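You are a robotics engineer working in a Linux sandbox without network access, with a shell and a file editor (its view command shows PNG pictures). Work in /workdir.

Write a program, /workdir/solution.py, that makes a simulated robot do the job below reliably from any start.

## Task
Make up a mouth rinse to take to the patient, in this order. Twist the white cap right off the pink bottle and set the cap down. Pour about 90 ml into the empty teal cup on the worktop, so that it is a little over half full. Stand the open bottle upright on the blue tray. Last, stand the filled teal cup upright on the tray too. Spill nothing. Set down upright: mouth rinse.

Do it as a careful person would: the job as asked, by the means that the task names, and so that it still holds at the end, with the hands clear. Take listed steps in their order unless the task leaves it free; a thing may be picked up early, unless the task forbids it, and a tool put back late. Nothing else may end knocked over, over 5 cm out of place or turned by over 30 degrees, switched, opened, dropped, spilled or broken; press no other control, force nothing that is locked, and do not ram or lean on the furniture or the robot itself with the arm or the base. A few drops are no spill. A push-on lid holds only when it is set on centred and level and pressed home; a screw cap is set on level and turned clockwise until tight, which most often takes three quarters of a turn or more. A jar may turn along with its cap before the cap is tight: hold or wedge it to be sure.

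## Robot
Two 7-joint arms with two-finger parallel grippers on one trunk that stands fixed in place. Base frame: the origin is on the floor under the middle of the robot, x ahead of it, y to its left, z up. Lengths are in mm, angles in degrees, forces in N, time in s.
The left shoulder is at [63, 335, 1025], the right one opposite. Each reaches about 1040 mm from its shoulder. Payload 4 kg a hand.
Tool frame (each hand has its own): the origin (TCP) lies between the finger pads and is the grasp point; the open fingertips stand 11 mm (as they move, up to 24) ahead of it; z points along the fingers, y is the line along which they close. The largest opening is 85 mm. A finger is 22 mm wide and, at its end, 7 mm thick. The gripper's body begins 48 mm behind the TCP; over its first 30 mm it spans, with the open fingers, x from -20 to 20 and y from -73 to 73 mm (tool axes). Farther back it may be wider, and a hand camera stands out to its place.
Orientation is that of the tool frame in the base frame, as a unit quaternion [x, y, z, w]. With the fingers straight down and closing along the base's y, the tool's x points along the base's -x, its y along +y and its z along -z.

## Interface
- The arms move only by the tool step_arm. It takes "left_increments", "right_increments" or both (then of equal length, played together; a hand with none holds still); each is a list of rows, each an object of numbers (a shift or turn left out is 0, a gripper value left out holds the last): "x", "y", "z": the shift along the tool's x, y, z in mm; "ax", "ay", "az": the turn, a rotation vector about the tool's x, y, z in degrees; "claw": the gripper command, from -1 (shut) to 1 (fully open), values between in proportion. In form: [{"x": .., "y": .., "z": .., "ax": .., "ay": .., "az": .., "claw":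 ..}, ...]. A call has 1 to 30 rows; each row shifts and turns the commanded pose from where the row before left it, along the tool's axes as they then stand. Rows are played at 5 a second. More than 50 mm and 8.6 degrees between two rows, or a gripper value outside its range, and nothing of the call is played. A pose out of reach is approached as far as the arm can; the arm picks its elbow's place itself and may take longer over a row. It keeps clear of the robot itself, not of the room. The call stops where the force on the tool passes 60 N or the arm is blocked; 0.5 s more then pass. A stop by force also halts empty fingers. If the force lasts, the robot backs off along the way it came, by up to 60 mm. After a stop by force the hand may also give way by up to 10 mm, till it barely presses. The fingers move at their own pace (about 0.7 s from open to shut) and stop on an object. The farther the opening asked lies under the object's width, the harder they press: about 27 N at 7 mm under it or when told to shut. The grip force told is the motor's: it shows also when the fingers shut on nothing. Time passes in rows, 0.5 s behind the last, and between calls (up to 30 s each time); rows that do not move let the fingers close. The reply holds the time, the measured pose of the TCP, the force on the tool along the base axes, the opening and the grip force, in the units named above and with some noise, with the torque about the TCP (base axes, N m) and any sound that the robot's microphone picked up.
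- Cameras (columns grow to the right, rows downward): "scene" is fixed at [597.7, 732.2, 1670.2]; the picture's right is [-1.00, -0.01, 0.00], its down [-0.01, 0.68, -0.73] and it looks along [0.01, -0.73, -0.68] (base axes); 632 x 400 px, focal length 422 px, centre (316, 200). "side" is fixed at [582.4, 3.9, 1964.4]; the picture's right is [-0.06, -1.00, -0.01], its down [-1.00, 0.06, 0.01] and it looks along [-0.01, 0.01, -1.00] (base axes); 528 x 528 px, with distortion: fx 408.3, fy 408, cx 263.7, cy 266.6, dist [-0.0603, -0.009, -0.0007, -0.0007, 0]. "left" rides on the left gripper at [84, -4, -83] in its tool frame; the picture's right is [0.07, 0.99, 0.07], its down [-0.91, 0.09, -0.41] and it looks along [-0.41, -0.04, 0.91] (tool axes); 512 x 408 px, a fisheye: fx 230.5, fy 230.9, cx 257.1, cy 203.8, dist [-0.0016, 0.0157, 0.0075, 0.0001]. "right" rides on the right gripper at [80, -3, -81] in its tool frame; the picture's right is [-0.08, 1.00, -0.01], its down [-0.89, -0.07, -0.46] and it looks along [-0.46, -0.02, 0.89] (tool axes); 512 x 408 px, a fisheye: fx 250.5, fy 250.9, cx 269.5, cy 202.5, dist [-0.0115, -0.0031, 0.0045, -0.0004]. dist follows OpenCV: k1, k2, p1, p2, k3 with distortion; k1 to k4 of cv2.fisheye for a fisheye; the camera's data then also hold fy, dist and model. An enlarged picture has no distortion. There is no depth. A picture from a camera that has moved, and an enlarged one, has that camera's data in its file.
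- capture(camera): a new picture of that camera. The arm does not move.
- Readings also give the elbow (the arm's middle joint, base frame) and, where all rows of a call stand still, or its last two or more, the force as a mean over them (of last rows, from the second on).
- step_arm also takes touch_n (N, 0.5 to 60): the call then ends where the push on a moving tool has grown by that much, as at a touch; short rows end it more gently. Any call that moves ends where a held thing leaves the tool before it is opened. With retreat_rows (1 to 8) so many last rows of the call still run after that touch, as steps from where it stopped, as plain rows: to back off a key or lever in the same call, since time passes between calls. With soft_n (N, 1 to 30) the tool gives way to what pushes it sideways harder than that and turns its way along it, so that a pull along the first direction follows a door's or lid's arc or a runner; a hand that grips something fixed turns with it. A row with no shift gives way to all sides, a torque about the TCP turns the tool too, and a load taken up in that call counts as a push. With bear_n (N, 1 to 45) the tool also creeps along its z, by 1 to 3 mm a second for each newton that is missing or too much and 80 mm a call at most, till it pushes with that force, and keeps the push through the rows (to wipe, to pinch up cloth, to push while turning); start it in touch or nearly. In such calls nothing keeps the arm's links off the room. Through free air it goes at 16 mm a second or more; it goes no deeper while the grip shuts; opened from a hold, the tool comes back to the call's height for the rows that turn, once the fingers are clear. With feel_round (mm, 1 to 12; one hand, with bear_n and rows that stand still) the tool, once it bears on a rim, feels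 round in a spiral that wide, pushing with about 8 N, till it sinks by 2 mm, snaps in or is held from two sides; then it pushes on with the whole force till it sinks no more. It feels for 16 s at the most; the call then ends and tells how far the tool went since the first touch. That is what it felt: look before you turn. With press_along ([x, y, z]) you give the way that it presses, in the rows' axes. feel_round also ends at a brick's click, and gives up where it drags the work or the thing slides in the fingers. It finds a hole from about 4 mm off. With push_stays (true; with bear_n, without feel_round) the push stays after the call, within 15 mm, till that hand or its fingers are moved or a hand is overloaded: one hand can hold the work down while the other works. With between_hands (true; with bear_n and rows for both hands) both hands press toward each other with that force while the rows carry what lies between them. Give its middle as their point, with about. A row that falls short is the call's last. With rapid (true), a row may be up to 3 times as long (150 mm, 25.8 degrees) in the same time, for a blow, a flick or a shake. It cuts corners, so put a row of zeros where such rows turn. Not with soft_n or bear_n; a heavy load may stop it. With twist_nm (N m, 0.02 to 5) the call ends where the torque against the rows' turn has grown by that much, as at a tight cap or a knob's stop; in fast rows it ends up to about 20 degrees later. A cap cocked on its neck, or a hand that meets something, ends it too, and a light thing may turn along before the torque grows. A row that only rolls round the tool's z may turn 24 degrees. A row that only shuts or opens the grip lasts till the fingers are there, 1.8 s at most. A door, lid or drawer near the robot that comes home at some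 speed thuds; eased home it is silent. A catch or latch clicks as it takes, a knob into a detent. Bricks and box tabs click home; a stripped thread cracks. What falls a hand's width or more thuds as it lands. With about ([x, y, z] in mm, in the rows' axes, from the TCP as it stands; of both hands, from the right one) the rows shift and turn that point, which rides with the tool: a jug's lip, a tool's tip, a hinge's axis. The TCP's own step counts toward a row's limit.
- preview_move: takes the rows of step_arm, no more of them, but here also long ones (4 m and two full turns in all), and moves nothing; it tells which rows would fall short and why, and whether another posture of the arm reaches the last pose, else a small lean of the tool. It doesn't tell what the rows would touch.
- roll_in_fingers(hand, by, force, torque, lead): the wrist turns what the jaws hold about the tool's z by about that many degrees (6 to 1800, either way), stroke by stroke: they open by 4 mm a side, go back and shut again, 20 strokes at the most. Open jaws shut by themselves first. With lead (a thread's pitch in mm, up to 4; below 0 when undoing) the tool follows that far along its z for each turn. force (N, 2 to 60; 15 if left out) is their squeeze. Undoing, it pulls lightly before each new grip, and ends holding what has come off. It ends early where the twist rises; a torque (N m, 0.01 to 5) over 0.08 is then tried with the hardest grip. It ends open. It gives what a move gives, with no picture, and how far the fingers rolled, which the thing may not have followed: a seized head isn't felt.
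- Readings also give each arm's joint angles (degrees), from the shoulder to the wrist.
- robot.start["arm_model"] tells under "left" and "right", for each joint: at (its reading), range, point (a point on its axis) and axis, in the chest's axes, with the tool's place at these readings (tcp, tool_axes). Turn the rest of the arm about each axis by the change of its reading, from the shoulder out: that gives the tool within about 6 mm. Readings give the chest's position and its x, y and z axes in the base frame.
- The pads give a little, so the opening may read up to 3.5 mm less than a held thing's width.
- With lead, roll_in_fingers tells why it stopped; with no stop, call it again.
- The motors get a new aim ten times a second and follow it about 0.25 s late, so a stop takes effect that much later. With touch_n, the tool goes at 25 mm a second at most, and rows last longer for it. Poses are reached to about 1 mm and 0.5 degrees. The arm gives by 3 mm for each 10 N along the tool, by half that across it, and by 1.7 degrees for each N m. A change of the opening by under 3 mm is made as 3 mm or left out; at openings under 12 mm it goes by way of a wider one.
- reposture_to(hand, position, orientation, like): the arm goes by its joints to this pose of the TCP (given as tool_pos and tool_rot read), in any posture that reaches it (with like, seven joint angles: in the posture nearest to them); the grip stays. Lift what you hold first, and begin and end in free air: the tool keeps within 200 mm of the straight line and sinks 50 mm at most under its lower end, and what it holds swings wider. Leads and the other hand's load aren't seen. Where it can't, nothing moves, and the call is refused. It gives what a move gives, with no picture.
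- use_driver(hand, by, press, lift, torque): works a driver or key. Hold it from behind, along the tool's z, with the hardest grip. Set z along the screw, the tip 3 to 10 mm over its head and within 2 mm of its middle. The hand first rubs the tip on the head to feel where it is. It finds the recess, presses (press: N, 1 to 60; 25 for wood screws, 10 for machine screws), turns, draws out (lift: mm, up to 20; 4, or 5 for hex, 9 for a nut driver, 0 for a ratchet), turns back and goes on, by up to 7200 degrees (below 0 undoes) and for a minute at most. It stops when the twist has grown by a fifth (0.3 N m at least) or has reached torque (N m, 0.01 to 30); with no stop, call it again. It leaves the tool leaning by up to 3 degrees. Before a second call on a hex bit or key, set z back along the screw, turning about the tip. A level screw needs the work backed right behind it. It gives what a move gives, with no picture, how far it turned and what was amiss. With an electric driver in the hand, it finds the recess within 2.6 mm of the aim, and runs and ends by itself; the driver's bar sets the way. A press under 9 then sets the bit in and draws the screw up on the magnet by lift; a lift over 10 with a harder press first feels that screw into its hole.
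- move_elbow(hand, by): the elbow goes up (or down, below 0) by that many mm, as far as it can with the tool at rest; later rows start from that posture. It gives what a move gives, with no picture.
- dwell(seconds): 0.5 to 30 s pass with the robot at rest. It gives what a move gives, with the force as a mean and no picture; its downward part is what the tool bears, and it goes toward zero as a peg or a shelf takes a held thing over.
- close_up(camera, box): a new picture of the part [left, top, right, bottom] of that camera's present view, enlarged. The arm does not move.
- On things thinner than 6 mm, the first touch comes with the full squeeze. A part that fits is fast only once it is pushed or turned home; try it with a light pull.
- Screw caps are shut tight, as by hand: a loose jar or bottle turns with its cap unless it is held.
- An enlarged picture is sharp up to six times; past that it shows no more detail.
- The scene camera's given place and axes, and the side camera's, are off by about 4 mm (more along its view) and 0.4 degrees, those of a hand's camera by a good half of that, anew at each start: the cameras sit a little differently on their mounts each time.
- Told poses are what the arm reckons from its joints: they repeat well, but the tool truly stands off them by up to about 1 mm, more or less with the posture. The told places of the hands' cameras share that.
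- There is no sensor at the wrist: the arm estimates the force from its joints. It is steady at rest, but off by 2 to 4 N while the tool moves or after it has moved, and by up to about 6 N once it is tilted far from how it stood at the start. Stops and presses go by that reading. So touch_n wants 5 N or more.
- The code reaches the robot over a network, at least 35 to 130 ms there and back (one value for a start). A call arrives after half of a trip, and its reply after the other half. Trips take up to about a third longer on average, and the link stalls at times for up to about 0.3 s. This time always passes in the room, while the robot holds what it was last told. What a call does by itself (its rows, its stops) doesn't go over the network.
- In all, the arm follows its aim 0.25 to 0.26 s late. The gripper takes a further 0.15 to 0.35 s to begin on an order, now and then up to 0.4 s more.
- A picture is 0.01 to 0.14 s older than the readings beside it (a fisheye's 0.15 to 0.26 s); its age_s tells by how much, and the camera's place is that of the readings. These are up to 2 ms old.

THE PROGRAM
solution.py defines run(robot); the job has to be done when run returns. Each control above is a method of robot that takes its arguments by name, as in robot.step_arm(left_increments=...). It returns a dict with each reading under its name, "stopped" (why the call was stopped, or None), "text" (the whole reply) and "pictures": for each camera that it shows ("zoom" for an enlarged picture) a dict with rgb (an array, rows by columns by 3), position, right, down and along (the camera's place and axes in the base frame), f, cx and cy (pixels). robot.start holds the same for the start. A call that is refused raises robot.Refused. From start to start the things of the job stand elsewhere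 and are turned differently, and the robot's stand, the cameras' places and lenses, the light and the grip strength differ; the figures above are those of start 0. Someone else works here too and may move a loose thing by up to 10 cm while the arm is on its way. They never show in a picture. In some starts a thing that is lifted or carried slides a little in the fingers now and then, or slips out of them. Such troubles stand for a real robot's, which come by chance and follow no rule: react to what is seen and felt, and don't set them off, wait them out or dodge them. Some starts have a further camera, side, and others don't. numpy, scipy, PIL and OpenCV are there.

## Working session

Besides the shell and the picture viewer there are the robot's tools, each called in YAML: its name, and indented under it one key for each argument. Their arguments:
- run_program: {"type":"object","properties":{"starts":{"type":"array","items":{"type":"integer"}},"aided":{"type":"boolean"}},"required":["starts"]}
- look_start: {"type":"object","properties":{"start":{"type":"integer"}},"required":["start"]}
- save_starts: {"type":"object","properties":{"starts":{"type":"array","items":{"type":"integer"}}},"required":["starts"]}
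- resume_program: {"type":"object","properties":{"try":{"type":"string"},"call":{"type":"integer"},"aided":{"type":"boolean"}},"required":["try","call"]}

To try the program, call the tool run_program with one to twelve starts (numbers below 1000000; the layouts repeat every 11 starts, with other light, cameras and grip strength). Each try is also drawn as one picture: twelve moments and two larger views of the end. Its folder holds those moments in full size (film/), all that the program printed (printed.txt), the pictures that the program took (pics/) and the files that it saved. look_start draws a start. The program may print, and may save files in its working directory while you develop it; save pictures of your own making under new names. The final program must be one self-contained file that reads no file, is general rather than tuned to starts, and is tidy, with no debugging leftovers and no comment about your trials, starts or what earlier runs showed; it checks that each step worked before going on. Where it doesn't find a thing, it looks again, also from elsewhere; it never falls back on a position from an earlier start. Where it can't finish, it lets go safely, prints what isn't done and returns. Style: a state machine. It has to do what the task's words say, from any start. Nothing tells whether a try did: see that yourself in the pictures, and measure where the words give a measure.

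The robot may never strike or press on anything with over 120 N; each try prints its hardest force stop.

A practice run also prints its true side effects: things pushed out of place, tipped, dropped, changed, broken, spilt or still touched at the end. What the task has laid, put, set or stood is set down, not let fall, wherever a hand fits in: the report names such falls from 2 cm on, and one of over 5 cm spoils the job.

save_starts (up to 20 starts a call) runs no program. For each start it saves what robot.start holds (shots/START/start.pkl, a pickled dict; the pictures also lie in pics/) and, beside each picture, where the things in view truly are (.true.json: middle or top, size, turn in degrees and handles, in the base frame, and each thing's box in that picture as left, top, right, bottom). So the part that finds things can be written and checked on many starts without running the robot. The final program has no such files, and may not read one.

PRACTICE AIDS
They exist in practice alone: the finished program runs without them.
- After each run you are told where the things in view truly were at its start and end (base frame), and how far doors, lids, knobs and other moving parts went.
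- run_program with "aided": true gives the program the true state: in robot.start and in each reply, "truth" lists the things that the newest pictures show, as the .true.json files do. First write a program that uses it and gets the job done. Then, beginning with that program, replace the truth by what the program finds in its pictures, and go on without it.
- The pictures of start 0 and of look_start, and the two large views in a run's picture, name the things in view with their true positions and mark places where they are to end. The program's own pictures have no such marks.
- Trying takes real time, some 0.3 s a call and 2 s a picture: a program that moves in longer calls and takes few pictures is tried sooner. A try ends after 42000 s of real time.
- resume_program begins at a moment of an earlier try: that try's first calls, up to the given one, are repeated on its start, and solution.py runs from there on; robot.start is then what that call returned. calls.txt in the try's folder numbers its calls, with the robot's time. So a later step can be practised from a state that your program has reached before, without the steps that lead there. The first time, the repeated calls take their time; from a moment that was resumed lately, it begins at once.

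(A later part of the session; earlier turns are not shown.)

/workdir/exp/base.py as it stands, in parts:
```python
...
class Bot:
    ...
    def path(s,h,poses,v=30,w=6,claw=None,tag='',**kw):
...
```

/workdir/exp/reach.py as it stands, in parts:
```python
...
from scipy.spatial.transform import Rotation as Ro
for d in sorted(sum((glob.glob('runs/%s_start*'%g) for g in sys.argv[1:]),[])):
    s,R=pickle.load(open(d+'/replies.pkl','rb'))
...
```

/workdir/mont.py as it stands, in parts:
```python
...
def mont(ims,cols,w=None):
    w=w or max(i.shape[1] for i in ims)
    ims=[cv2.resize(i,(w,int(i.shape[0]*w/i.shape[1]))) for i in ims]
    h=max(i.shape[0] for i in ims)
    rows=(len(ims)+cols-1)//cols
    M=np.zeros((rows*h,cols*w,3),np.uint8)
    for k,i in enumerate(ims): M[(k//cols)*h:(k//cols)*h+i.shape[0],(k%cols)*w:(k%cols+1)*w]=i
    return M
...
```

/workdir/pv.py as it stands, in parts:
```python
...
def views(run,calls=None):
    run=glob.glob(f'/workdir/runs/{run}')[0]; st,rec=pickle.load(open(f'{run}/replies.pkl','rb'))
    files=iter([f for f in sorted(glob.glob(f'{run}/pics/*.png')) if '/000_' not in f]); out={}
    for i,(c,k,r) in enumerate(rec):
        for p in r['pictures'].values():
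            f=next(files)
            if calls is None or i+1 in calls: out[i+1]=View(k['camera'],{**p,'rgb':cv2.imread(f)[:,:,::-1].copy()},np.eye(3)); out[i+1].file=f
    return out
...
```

run_program:
  starts: [200,201,202,203,204,205,206,207,208,209,210,211]

```text
start 200: the program ran to its end; ended at 302 s after 316 calls; force stops 0; side effects: none; picture: runs/057_start200/film.png
truly, at the start (base frame, mm): mouth rinse bottle middle [834.0, -225.0, 944.0], turned 22.0 degrees; rinse cup middle [603.0, -11.0, 891.0], turned -23.0 degrees; instrument tray middle [844.0, 337.0, 859.0], turned -133.0 degrees
truly, at the end (base frame, mm): mouth rinse bottle middle [899.0, 370.0, 948.0], turned 44.0 degrees; rinse cup middle [803.0, 291.0, 895.0], turned -29.0 degrees; instrument tray middle [844.0, 337.0, 859.0], turned -133.0 degrees; lid middle [630.0, -382.0, 858.0], turned 167.0 degrees
truly, parts that move: surgical motor test button slides from 0 (shut) to 3 (open) mm: -0 at the start, -0 to -0 on the way, -0 at the end; deep cabinet top drawer slides from 0 (shut) to 360 (open) mm: 0 at the start, 0 to 0 on the way, 0 at the end; exam trolley top drawer slides from 0 (shut) to 310 (open) mm: 0 at the start, 0 to 0 on the way, 0 at the end; exam trolley fourth drawer slides from 0 (shut) to 310 (open) mm: 0 at the start, 0 to 0 on the way, 0 at the end; exam trolley third drawer slides from 0 (shut) to 310 (open) mm: 0 at the start, 0 to 0 on the way, 0 at the end
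Done, with 90 ml in the cup.

start 201: the program ran to its end; ended at 301 s after 348 calls; force stops 0; side effects: none; picture: runs/057_start201/film.png
truly, at the start (base frame, mm): mouth rinse bottle middle [661.0, -2.0, 935.0], turned 46.0 degrees; rinse cup middle [743.0, -354.0, 882.0], turned 27.0 degrees; instrument tray middle [774.0, 350.0, 851.0], turned -126.0 degrees; lid middle [661.0, -2.0, 1023.0], turned 116.0 degrees
truly, at the end (base frame, mm): mouth rinse bottle middle [827.0, 393.0, 939.0], turned 125.0 degrees; rinse cup middle [729.0, 312.0, 886.0], turned 65.0 degrees; instrument tray middle [774.0, 350.0, 851.0], turned -126.0 degrees; lid middle [600.0, -291.0, 850.0], turned -90.0 degrees
truly, parts that move: surgical motor test button slides from 0 (shut) to 3 (open) mm: -0 at the start, -0 to -0 on the way, -0 at the end; deep cabinet top drawer slides from 0 (shut) to 354 (open) mm: 0 at the start, 0 to 0 on the way, 0 at the end; exam trolley top drawer slides from 0 (shut) to 305 (open) mm: 0 at the start, 0 to 0 on the way, 0 at the end
Done, with 93 ml in the cup.

start 202: the program ran to its end; ended at 271 s after 300 calls; force stops 0; side effects: none; picture: runs/057_start202/film.png
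truly, at the start (base frame, mm): mouth rinse bottle middle [862.0, -215.0, 948.0], turned 83.0 degrees; rinse cup middle [752.0, -54.0, 895.0], turned 117.0 degrees; instrument tray middle [770.0, 378.0, 863.0], turned -156.0 degrees
truly, at the end (base frame, mm): mouth rinse bottle middle [831.0, 388.0, 952.0], turned 94.0 degrees; rinse cup middle [719.0, 339.0, 899.0], turned 146.0 degrees; instrument tray middle [770.0, 378.0, 863.0], turned -156.0 degrees
truly, parts that move: surgical motor test button slides from 0 (shut) to 3 (open) mm: -0 at the start, -0 to -0 on the way, -0 at the end; deep cabinet top drawer slides from 0 (shut) to 360 (open) mm: 0 at the start, 0 to 0 on the way, 0 at the end; exam trolley top drawer slides from 0 (shut) to 310 (open) mm: 0 at the start, 0 to 0 on the way, 0 at the end; exam trolley fourth drawer slides from 0 (shut) to 310 (open) mm: 0 at the start, 0 to 0 on the way, 0 at the end; exam trolley third drawer slides from 0 (shut) to 310 (open) mm: 0 at the start, 0 to 0 on the way, 0 at the end
Done, with 90 ml in the cup.

start 203: the program ran to its end; ended at 307 s after 315 calls; force stops 0; side effects: none; picture: runs/057_start203/film.png
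truly, at the start (base frame, mm): mouth rinse bottle middle [926.0, -125.0, 958.0], turned 10.0 degrees; rinse cup middle [646.0, -153.0, 904.0], turned 153.0 degrees; instrument tray middle [726.0, 196.0, 873.0], turned -66.0 degrees
truly, at the end (base frame, mm): mouth rinse bottle middle [714.0, 256.0, 962.0], turned 21.0 degrees; rinse cup middle [729.0, 131.0, 908.0], turned 141.0 degrees; instrument tray middle [726.0, 196.0, 873.0], turned -66.0 degrees; lid middle [629.0, -469.0, 872.0], turned 165.0 degrees
truly, parts that move: surgical motor test button slides from 0 (shut) to 3 (open) mm: -0 at the start, -0 to -0 on the way, -0 at the end; deep cabinet top drawer slides from 0 (shut) to 360 (open) mm: 0 at the start, 0 to 0 on the way, 0 at the end; exam trolley top drawer slides from 0 (shut) to 310 (open) mm: 0 at the start, 0 to 0 on the way, 0 at the end; exam trolley fourth drawer slides from 0 (shut) to 310 (open) mm: 0 at the start, 0 to 0 on the way, 0 at the end; wall cupboard right flap turns from 0 (shut) to 85 (open) degrees: 0 at the start, 0 to 0 on the way, 0 at the end
Done, with 95 ml in the cup.

start 204: the program ran to its end; ended at 363 s after 379 calls; force stops 0; side effects: none; picture: runs/057_start204/film.png
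truly, at the start (base frame, mm): mouth rinse bottle middle [972.0, -37.0, 947.0], turned -137.0 degrees; rinse cup middle [842.0, -40.0, 894.0], turned 106.0 degrees; instrument tray middle [829.0, 194.0, 862.0], turned -137.0 degrees
truly, at the end (base frame, mm): mouth rinse bottle middle [884.0, 224.0, 951.0], turned -88.0 degrees; rinse cup middle [796.0, 140.0, 898.0], turned 115.0 degrees; instrument tray middle [829.0, 194.0, 862.0], turned -137.0 degrees; lid middle [633.0, -352.0, 861.0], turned 116.0 degrees
truly, parts that move: surgical motor test button slides from 0 (shut) to 3 (open) mm: -0 at the start, -0 to -0 on the way, -0 at the end; deep cabinet top drawer slides from 0 (shut) to 360 (open) mm: 0 at the start, 0 to 0 on the way, 0 at the end; exam trolley top drawer slides from 0 (shut) to 310 (open) mm: 0 at the start, 0 to 0 on the way, 0 at the end
Done, with 91 ml in the cup.

start 205: the program ran to its end; ended at 356 s after 374 calls; force stops 0; side effects: none; picture: runs/057_start205/film.png
truly, at the start (base frame, mm): mouth rinse bottle middle [897.0, -261.0, 931.0], turned -33.0 degrees; rinse cup middle [650.0, -203.0, 879.0], turned 170.0 degrees; instrument tray middle [854.0, 320.0, 848.0], turned 79.0 degrees
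truly, at the end (base frame, mm): mouth rinse bottle middle [864.0, 237.0, 935.0], turned -29.0 degrees; rinse cup middle [832.0, 362.0, 882.0], turned -154.0 degrees; instrument tray middle [854.0, 320.0, 848.0], turned 79.0 degrees
truly, parts that move: surgical motor test button slides from 0 (shut) to 3 (open) mm: -0 at the start, -0 to -0 on the way, -0 at the end; surgical motor power switch turns from -25 (shut) to 25 (open) degrees: -25 at the start, -25 to -25 on the way, -25 at the end; deep cabinet top drawer slides from 0 (shut) to 351 (open) mm: 0 at the start, 0 to 0 on the way, 0 at the end; exam trolley top drawer slides from 0 (shut) to 302 (open) mm: 0 at the start, 0 to 0 on the way, 0 at the end; exam trolley fourth drawer slides from 0 (shut) to 302 (open) mm: 0 at the start, 0 to 0 on the way, 0 at the end; exam trolley third drawer slides from 0 (shut) to 302 (open) mm: 0 at the start, 0 to 0 on the way, 0 at the end
Done, with 89 ml in the cup.

start 206: the program ran to its end; ended at 345 s after 321 calls; force stops 0; side effects: none; picture: runs/057_start206/film.png
truly, at the start (base frame, mm): mouth rinse bottle middle [716.0, 443.0, 978.0], turned 135.0 degrees; rinse cup middle [903.0, 519.0, 923.0], turned 157.0 degrees; instrument tray middle [550.0, 604.0, 891.0], turned -100.0 degrees; lid middle [716.0, 443.0, 1070.0], turned -145.0 degrees
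truly, at the end (base frame, mm): mouth rinse bottle middle [577.0, 663.0, 982.0], turned 175.0 degrees; rinse cup middle [555.0, 539.0, 927.0], turned -152.0 degrees; instrument tray middle [550.0, 604.0, 891.0], turned -100.0 degrees; lid middle [392.0, 521.0, 890.0], turned 57.0 degrees
truly, parts that move: surgical motor test button slides from 0 (shut) to 3 (open) mm: -0 at the start, -0 to -0 on the way, -0 at the end; deep cabinet top drawer slides from 0 (shut) to 368 (open) mm: 0 at the start, 0 to 0 on the way, 0 at the end; exam trolley top drawer slides from 0 (shut) to 317 (open) mm: 0 at the start, 0 to 0 on the way, 0 at the end; exam trolley fourth drawer slides from 0 (shut) to 317 (open) mm: 0 at the start, 0 to 0 on the way, 0 at the end
Done, with 92 ml in the cup.

start 207: the program ran to its end; ended at 316 s after 336 calls; force stops 0; side effects: none; picture: runs/057_start207/film.png
truly, at the start (base frame, mm): mouth rinse bottle middle [756.0, -6.0, 954.0], turned -51.0 degrees; rinse cup middle [743.0, -335.0, 900.0], turned 34.0 degrees; instrument tray middle [777.0, 395.0, 869.0], turned -26.0 degrees; lid middle [756.0, -6.0, 1043.0], turned -51.0 degrees
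truly, at the end (base frame, mm): mouth rinse bottle middle [837.0, 379.0, 958.0], turned -15.0 degrees; rinse cup middle [717.0, 408.0, 904.0], turned 84.0 degrees; instrument tray middle [777.0, 395.0, 869.0], turned -26.0 degrees
truly, parts that move: surgical motor test button slides from 0 (shut) to 3 (open) mm: -0 at the start, -0 to -0 on the way, -0 at the end; deep cabinet top drawer slides from 0 (shut) to 360 (open) mm: 0 at the start, 0 to 0 on the way, 0 at the end; exam trolley top drawer slides from 0 (shut) to 310 (open) mm: 0 at the start, 0 to 0 on the way, 0 at the end; exam trolley fourth drawer slides from 0 (shut) to 310 (open) mm: 0 at the start, 0 to 0 on the way, 0 at the end; exam trolley third drawer slides from 0 (shut) to 310 (open) mm: 0 at the start, 0 to 0 on the way, 0 at the end
Done, with 88 ml in the cup.

start 208: the program ran to its end; ended at 303 s after 336 calls; force stops 0; side effects: none; picture: runs/057_start208/film.png
truly, at the start (base frame, mm): mouth rinse bottle middle [911.0, 14.0, 943.0], turned -70.0 degrees; rinse cup middle [727.0, -7.0, 890.0], turned -75.0 degrees; instrument tray middle [660.0, 464.0, 859.0], turned -180.0 degrees
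truly, at the end (base frame, mm): mouth rinse bottle middle [719.0, 448.0, 947.0], turned 2.0 degrees; rinse cup middle [594.0, 440.0, 894.0], turned -47.0 degrees; instrument tray middle [660.0, 464.0, 859.0], turned -180.0 degrees
truly, parts that move: surgical motor test button slides from 0 (shut) to 3 (open) mm: -0 at the start, -0 to -0 on the way, -0 at the end; surgical motor power switch turns from -25 (shut) to 25 (open) degrees: -25 at the start, -25 to -25 on the way, -25 at the end; exam trolley top drawer slides from 0 (shut) to 305 (open) mm: 0 at the start, 0 to 0 on the way, 0 at the end; exam trolley fourth drawer slides from 0 (shut) to 305 (open) mm: 0 at the start, 0 to 0 on the way, 0 at the end; deep cabinet top drawer slides from 0 (shut) to 354 (open) mm: 0 at the start, 0 to 0 on the way, 0 at the end; exam trolley third drawer slides from 0 (shut) to 305 (open) mm: 0 at the start, 0 to 0 on the way, 0 at the end
Done, with 86 ml in the cup.

start 209: the program ran to its end; ended at 308 s after 357 calls; force stops 0; side effects: none; picture: runs/057_start209/film.png
truly, at the start (base frame, mm): mouth rinse bottle middle [904.0, -62.0, 979.0], turned -151.0 degrees; rinse cup middle [768.0, -129.0, 924.0], turned -26.0 degrees; instrument tray middle [794.0, 177.0, 892.0], turned -131.0 degrees
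truly, at the end (base frame, mm): mouth rinse bottle middle [848.0, 215.0, 983.0], turned -112.0 degrees; rinse cup middle [765.0, 121.0, 928.0], turned -16.0 degrees; instrument tray middle [794.0, 177.0, 892.0], turned -131.0 degrees; lid middle [599.0, -471.0, 891.0], turned 12.0 degrees
truly, parts that move: surgical motor test button slides from 0 (shut) to 3 (open) mm: -0 at the start, -0 to -0 on the way, -0 at the end; surgical motor power switch turns from -25 (shut) to 25 (open) degrees: -25 at the start, -25 to -25 on the way, -25 at the end; exam trolley top drawer slides from 0 (shut) to 318 (open) mm: 0 at the start, 0 to 0 on the way, 0 at the end; deep cabinet top drawer slides from 0 (shut) to 369 (open) mm: 0 at the start, 0 to 0 on the way, 0 at the end; exam trolley fourth drawer slides from 0 (shut) to 318 (open) mm: 0 at the start, 0 to 0 on the way, 0 at the end
Done, with 92 ml in the cup.

start 210: the program ran to its end; ended at 295 s after 323 calls; force stops 0; side effects: none; picture: runs/057_start210/film.png
truly, at the start (base frame, mm): mouth rinse bottle middle [790.0, 0.0, 976.0], turned 158.0 degrees; rinse cup middle [710.0, -290.0, 921.0], turned -101.0 degrees; instrument tray middle [620.0, 266.0, 889.0], turned -88.0 degrees
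truly, at the end (base frame, mm): mouth rinse bottle middle [633.0, 326.0, 980.0], turned 159.0 degrees; rinse cup middle [606.0, 203.0, 925.0], turned -80.0 degrees; instrument tray middle [620.0, 266.0, 889.0], turned -88.0 degrees; lid middle [601.0, -441.0, 888.0], turned 4.0 degrees
truly, parts that move: surgical motor test button slides from 0 (shut) to 3 (open) mm: -0 at the start, -0 to -0 on the way, -0 at the end; deep cabinet top drawer slides from 0 (shut) to 368 (open) mm: 0 at the start, 0 to 0 on the way, 0 at the end; exam trolley top drawer slides from 0 (shut) to 317 (open) mm: 0 at the start, 0 to 0 on the way, 0 at the end; exam trolley fourth drawer slides from 0 (shut) to 317 (open) mm: 0 at the start, 0 to 0 on the way, 0 at the end
Done, with 86 ml in the cup.

start 211: the program ran to its end; ended at 302 s after 315 calls; force stops 0; side effects: none; picture: runs/057_start211/film.png
truly, at the start (base frame, mm): mouth rinse bottle middle [834.0, -225.0, 944.0], turned 22.0 degrees; rinse cup middle [603.0, -11.0, 891.0], turned -23.0 degrees; instrument tray middle [844.0, 337.0, 859.0], turned -133.0 degrees
truly, at the end (base frame, mm): mouth rinse bottle middle [896.0, 373.0, 948.0], turned 44.0 degrees; rinse cup middle [817.0, 281.0, 895.0], turned -34.0 degrees; instrument tray middle [844.0, 337.0, 859.0], turned -133.0 degrees; lid middle [629.0, -379.0, 858.0], turned 169.0 degrees
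truly, parts that move: surgical motor test button slides from 0 (shut) to 3 (open) mm: -0 at the start, -0 to -0 on the way, -0 at the end; deep cabinet top drawer slides from 0 (shut) to 360 (open) mm: 0 at the start, 0 to 0 on the way, 0 at the end; exam trolley top drawer slides from 0 (shut) to 310 (open) mm: 0 at the start, 0 to 0 on the way, 0 at the end
Done, with 93 ml in the cup.
```

```bash
cd /workdir; ls runs/057_start200 runs/057_start200/film; ls runs/057_start200/pics | tail -5; grep -n -A2 dwell runs/057_start200/calls.txt | cut -c1-200; cat m.py
```

```text
runs/057_start200:
calls.txt
film
film.png
pics
printed.txt
solution.py

runs/057_start200/film:
00_0s.png
01_20s.png
02_32s.png
03_53s.png
04_72s.png
05_114s.png
06_138s.png
07_162s.png
08_190s.png
09_225s.png
10_265s.png
11_302s.png
342_zoom.png
346_zoom.json
346_zoom.png
347_zoom.json
347_zoom.png
219:219 207.0 s dwell
220-220 207.1 s close_up
221-221 213.1 s step_arm
import sys,cv2,glob,os
from mont import mont
# usage: m.py out cols width files...
out,cols,w=sys.argv[1],int(sys.argv[2]),int(sys.argv[3]); ims=[]
for f in sys.argv[4:]:
    i=cv2.imread(f); cv2.putText(i,os.path.basename(f)[:-4],(5,20),0,0.6,(0,255,255),1); ims.append(i)
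cv2.imwrite(out,mont(ims,cols,w))
```

```bash
cd /workdir && head -5 runs/057_start200/calls.txt; sed -n 210,225p runs/057_start200/calls.txt; tail -3 runs/057_start200/calls.txt; ls runs/057_start200/pics | grep png | sed -n '1,8p'; ls runs/057_start200/pics | grep png | wc -l; grep -cE 'close_up|capture' runs/057_start200/calls.txt; cat runs/057_start200/pics/347_zoom.json | head -c 600
```

```text
1 3.2 s reposture_to
2 6.3 s reposture_to
3 9.5 s reposture_to
4 12.6 s reposture_to
5 13.6 s step_arm
210 197.5 s step_arm
211 197.6 s close_up
212 198.4 s step_arm
213 198.5 s close_up
214 199.4 s step_arm
215 199.5 s close_up
216 200.3 s step_arm
217 200.4 s close_up
218 202.4 s step_arm
219 207.0 s dwell
220 207.1 s close_up
221 213.1 s step_arm
222 215.3 s step_arm
223 218.5 s reposture_to
224 219.5 s step_arm
225 219.6 s close_up
314 301.8 s step_arm
315 301.9 s close_up
316 302.1 s close_up
000_left.png
000_right.png
000_scene.png
000_side.png
012_scene.png
013_side.png
014_left.png
015_right.png
185
181
{"position": [561.3, -878.8, 1758.9], "right": [0.9996, 0.0294, 0.0], "down": [0.0202, -0.6886, -0.7249], "along": [-0.0213, 0.7246, -0.6889], "f": 1732.9, "cx": -12.3, "cy": 415.1, "age_s": 0.086}
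```

```bash
cd /workdir && cat > chk.py <<'E'
import sys,glob,cv2,re,os,numpy as np
from mont import mont
runs=sorted(glob.glob('runs/%s_start*'%sys.argv[1]),key=lambda r:int(r.split('start')[1]))
lv,end,cap=[],[],[]
def tag(i,r):
    i=i.copy(); cv2.putText(i,r.split('start')[1],(5,28),0,0.9,(0,0,255),2); return i
for r in runs:
    calls=[l.split()[-1] for l in open(r+'/calls.txt')]
    pics=[p for p in sorted(glob.glob(r+'/pics/*.png')) if not os.path.basename(p).startswith('000')]
    d=[i for i,c in enumerate(calls) if c=='dwell']
    if d:
        n=sum(c in('close_up','capture') for c in calls[:d[-1]])
        lv.append(tag(cv2.imread(pics[n]),r))
    end.append(tag(cv2.imread(sorted(glob.glob(r+'/film/*.png'))[-1]),r))
    f=cv2.imread(r+'/film.png'); cap.append(tag(f[600:,f.shape[1]//2:],r))
cv2.imwrite('chk_level.png',mont(lv,4,400)); cv2.imwrite('chk_end.png',mont(end,3,620)); cv2.imwrite('chk_cap.png',mont(cap,3,620))
E
python chk.py 057
```

```text
(no output)
```

View /workdir/chk_level.png

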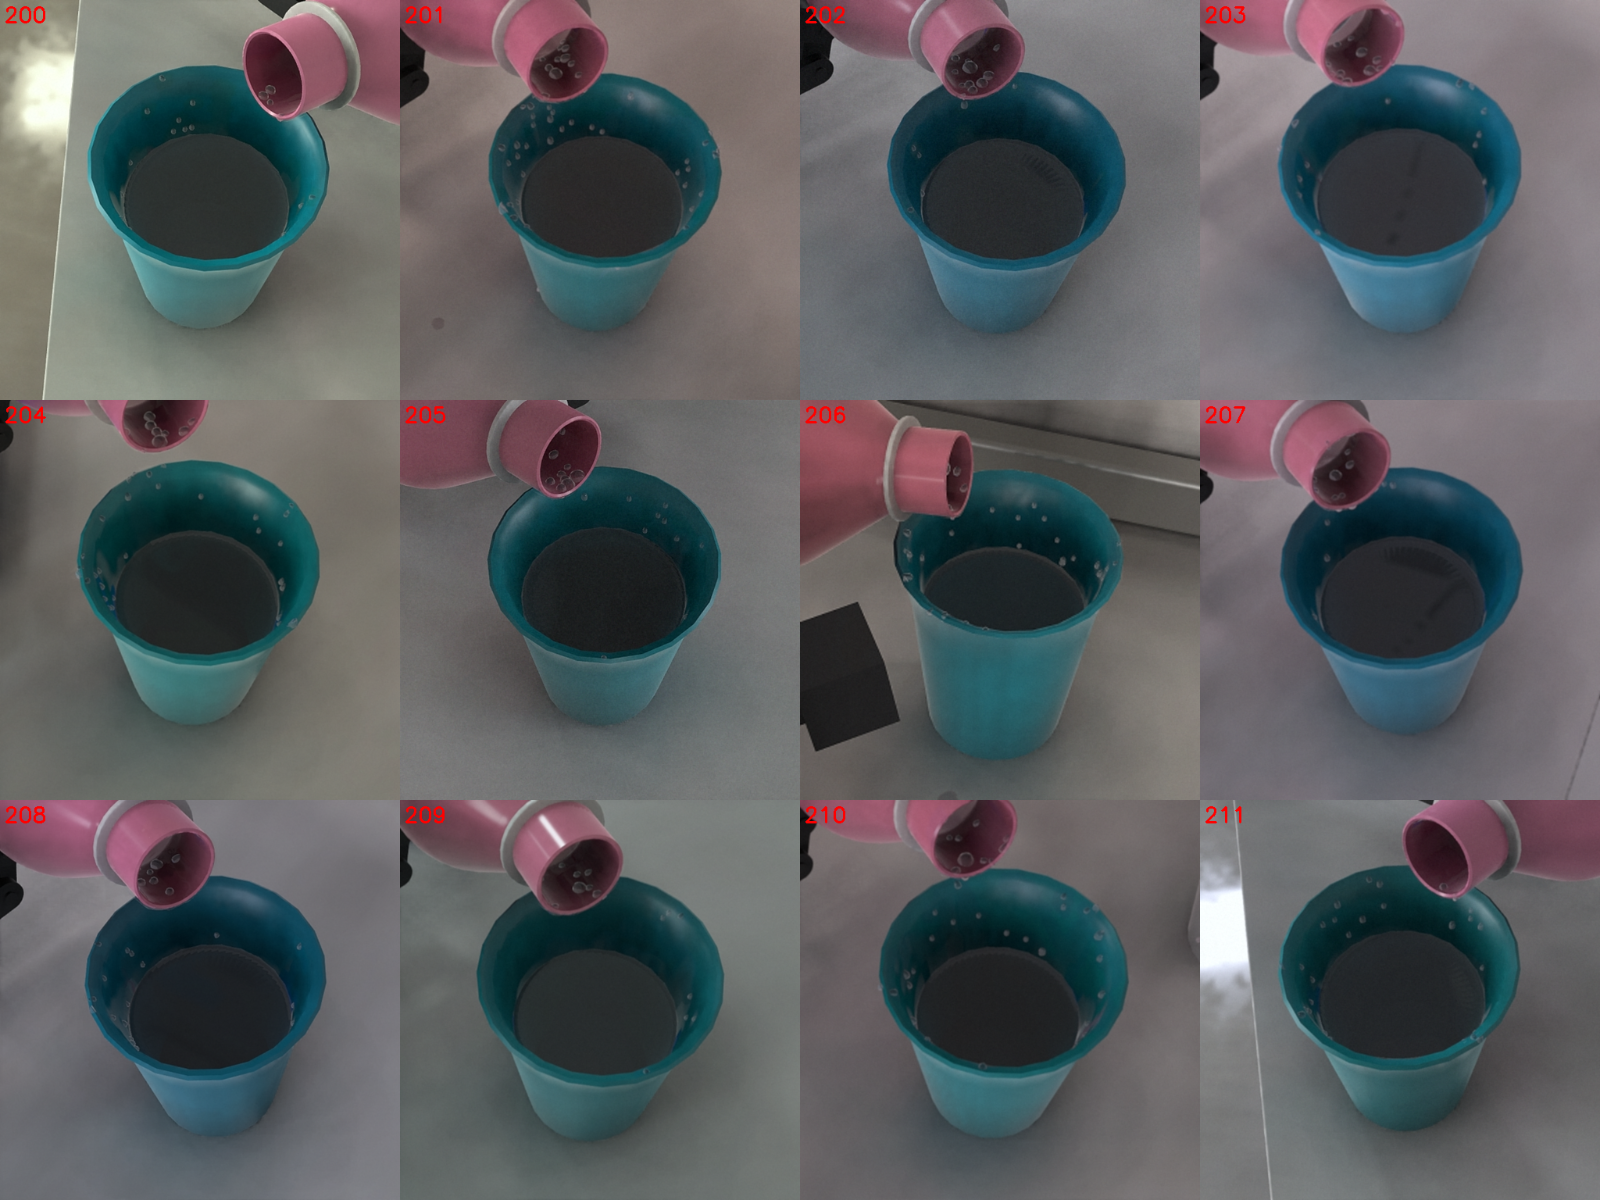

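View /workdir/chk_end.png

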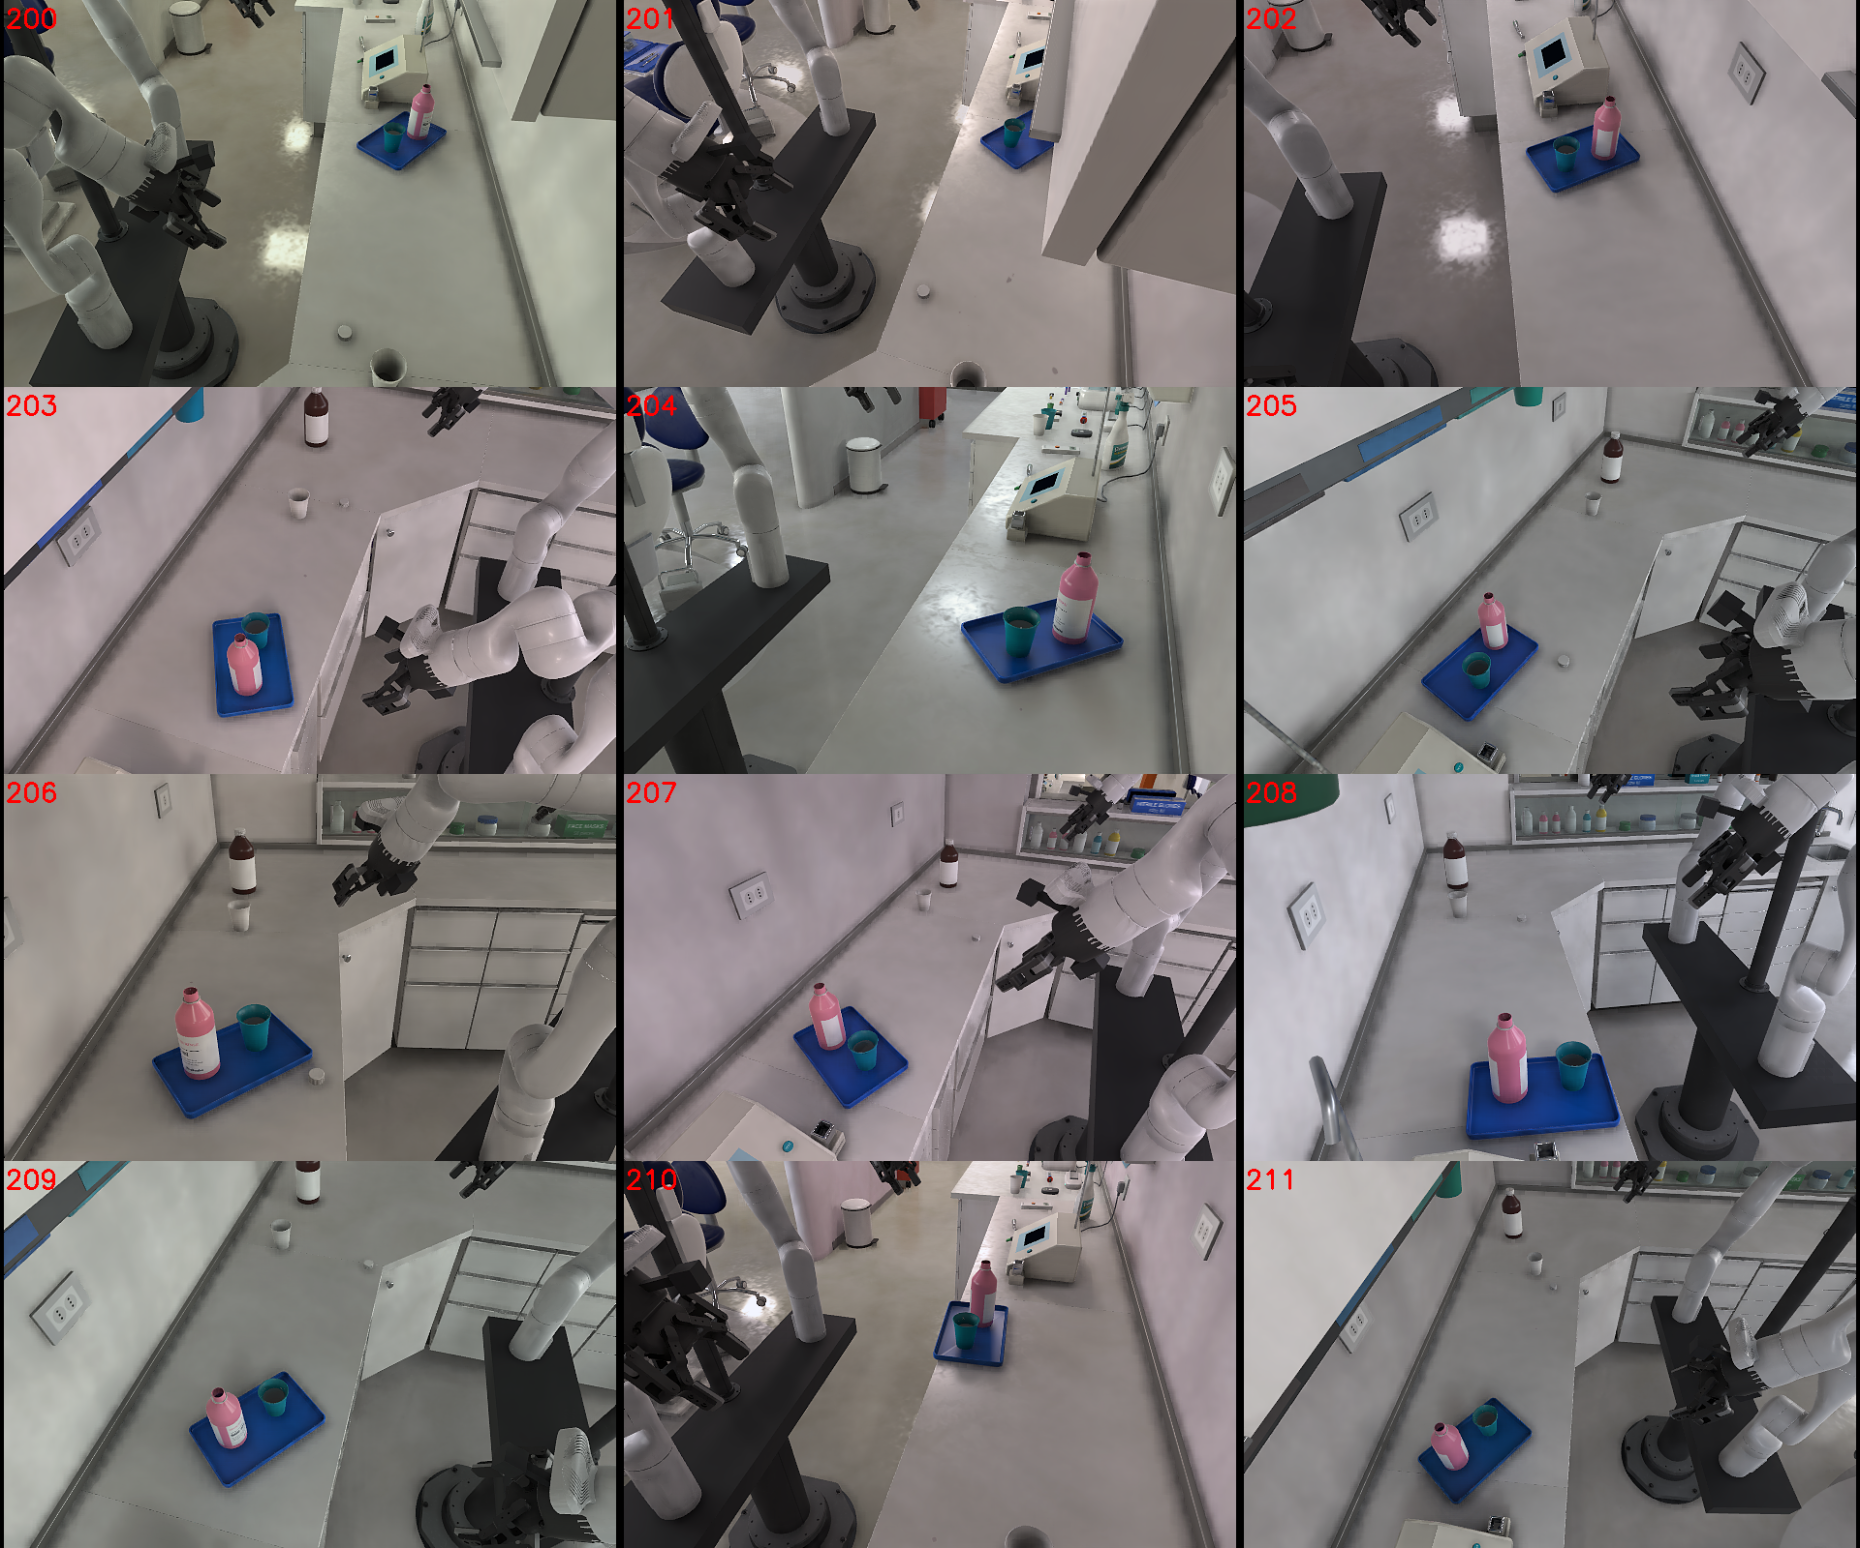

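View /workdir/chk_cap.png

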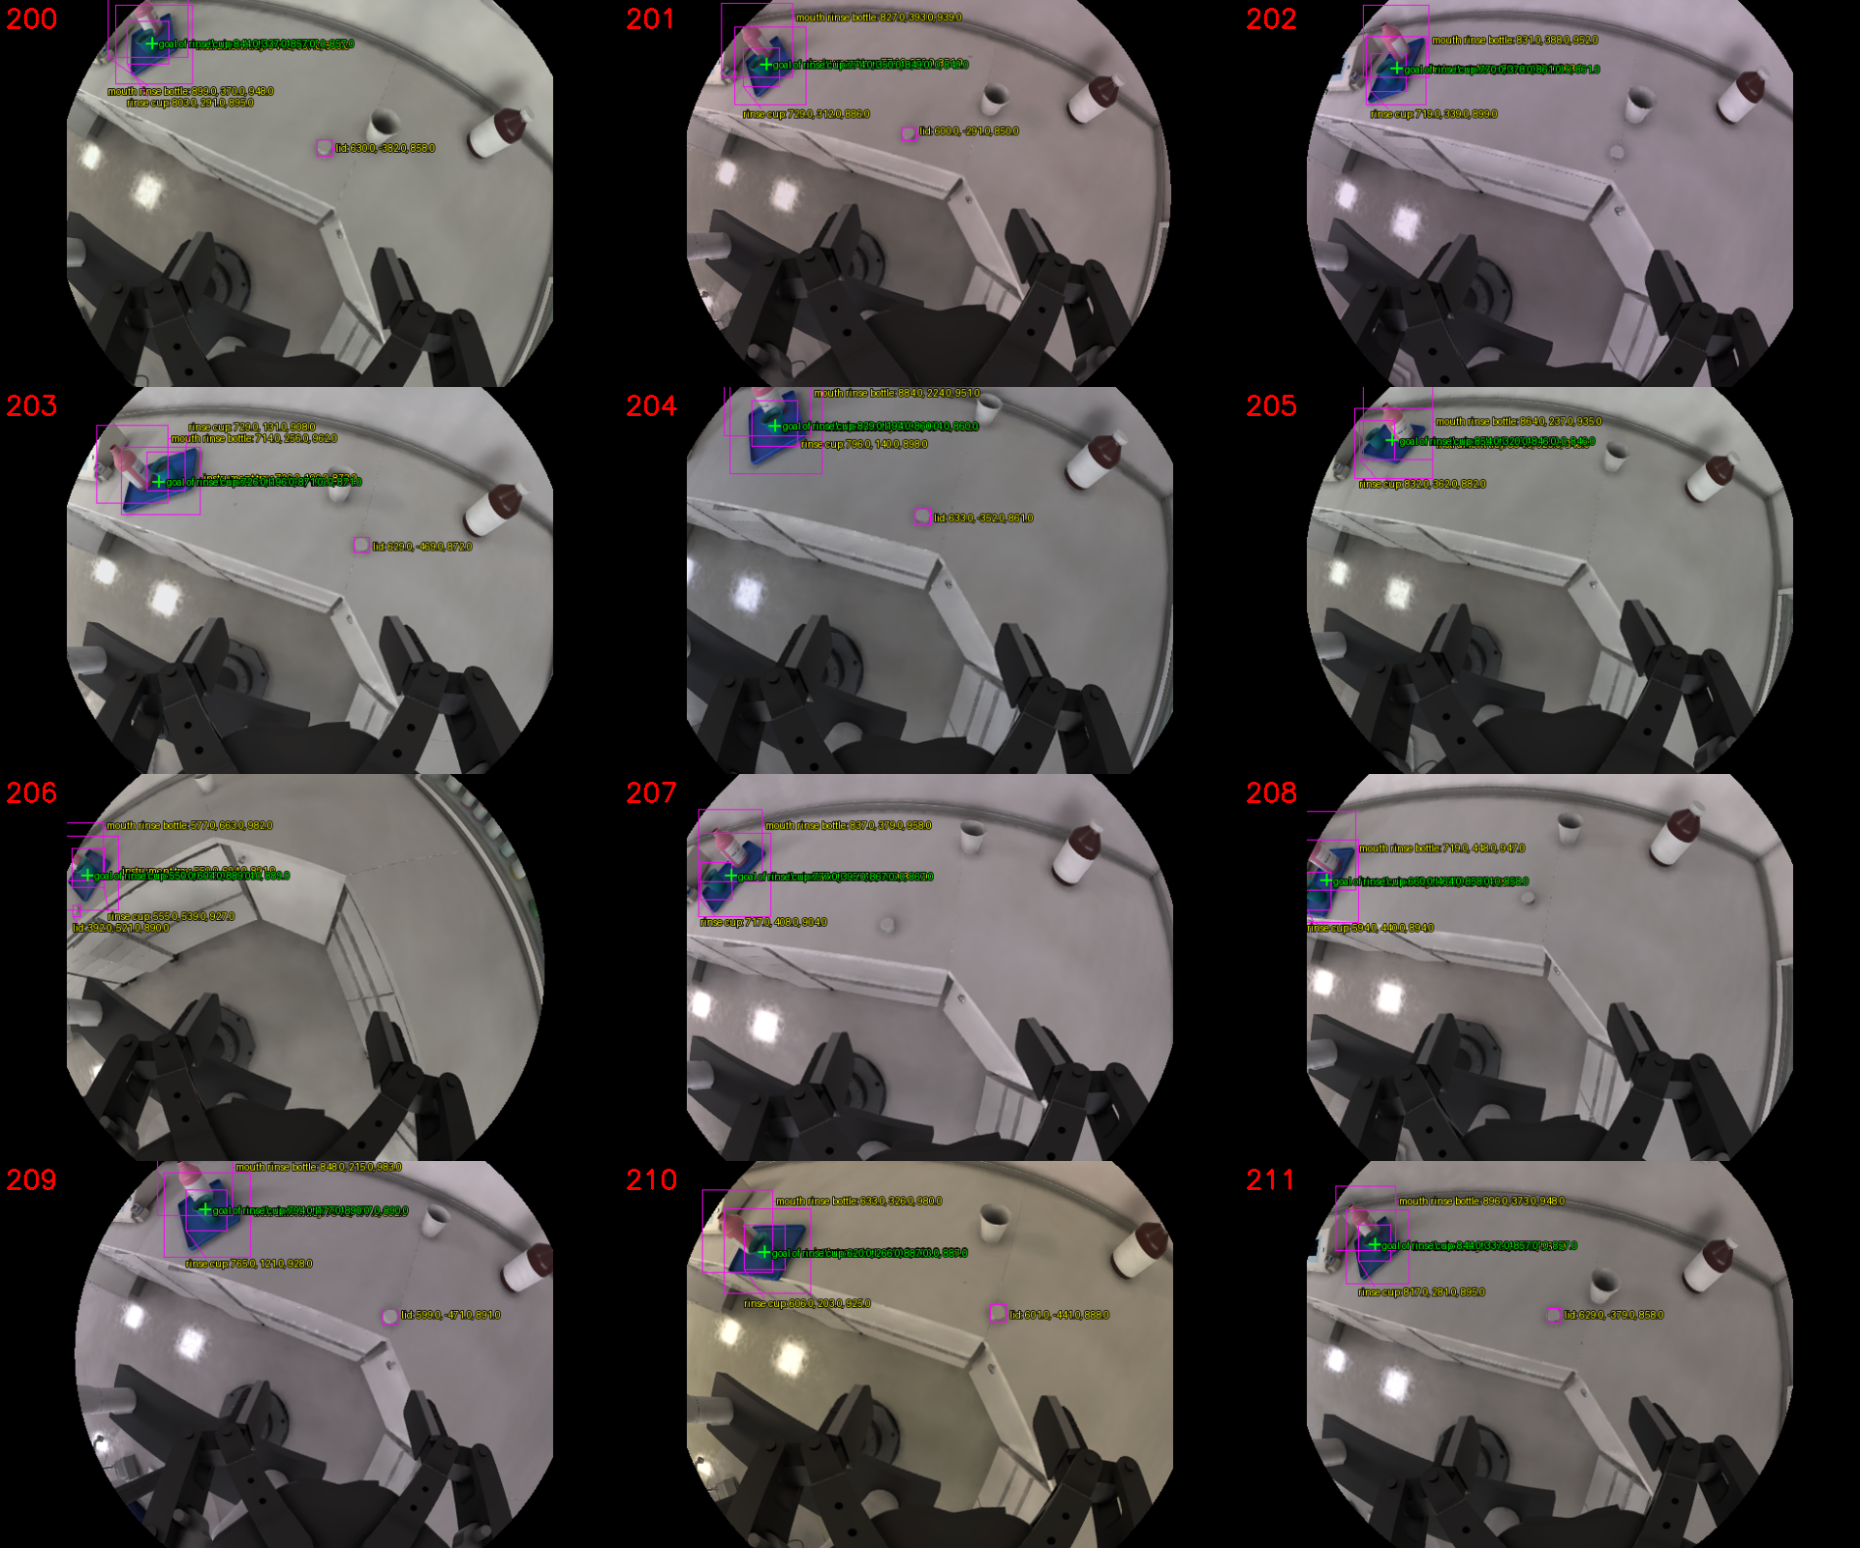

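```bash
cd /workdir; md5sum solution.py; python -c "
s=[3001,8123,20456,47111,88890,135791,246802,333337,481516,612345,707071,987654]; print([x%11 for x in s])"
```

```text
d8da02580f24535335f6217a58307bad  solution.py
[9, 5, 7, 9, 10, 7, 6, 4, 2, 8, 2, 8]
```

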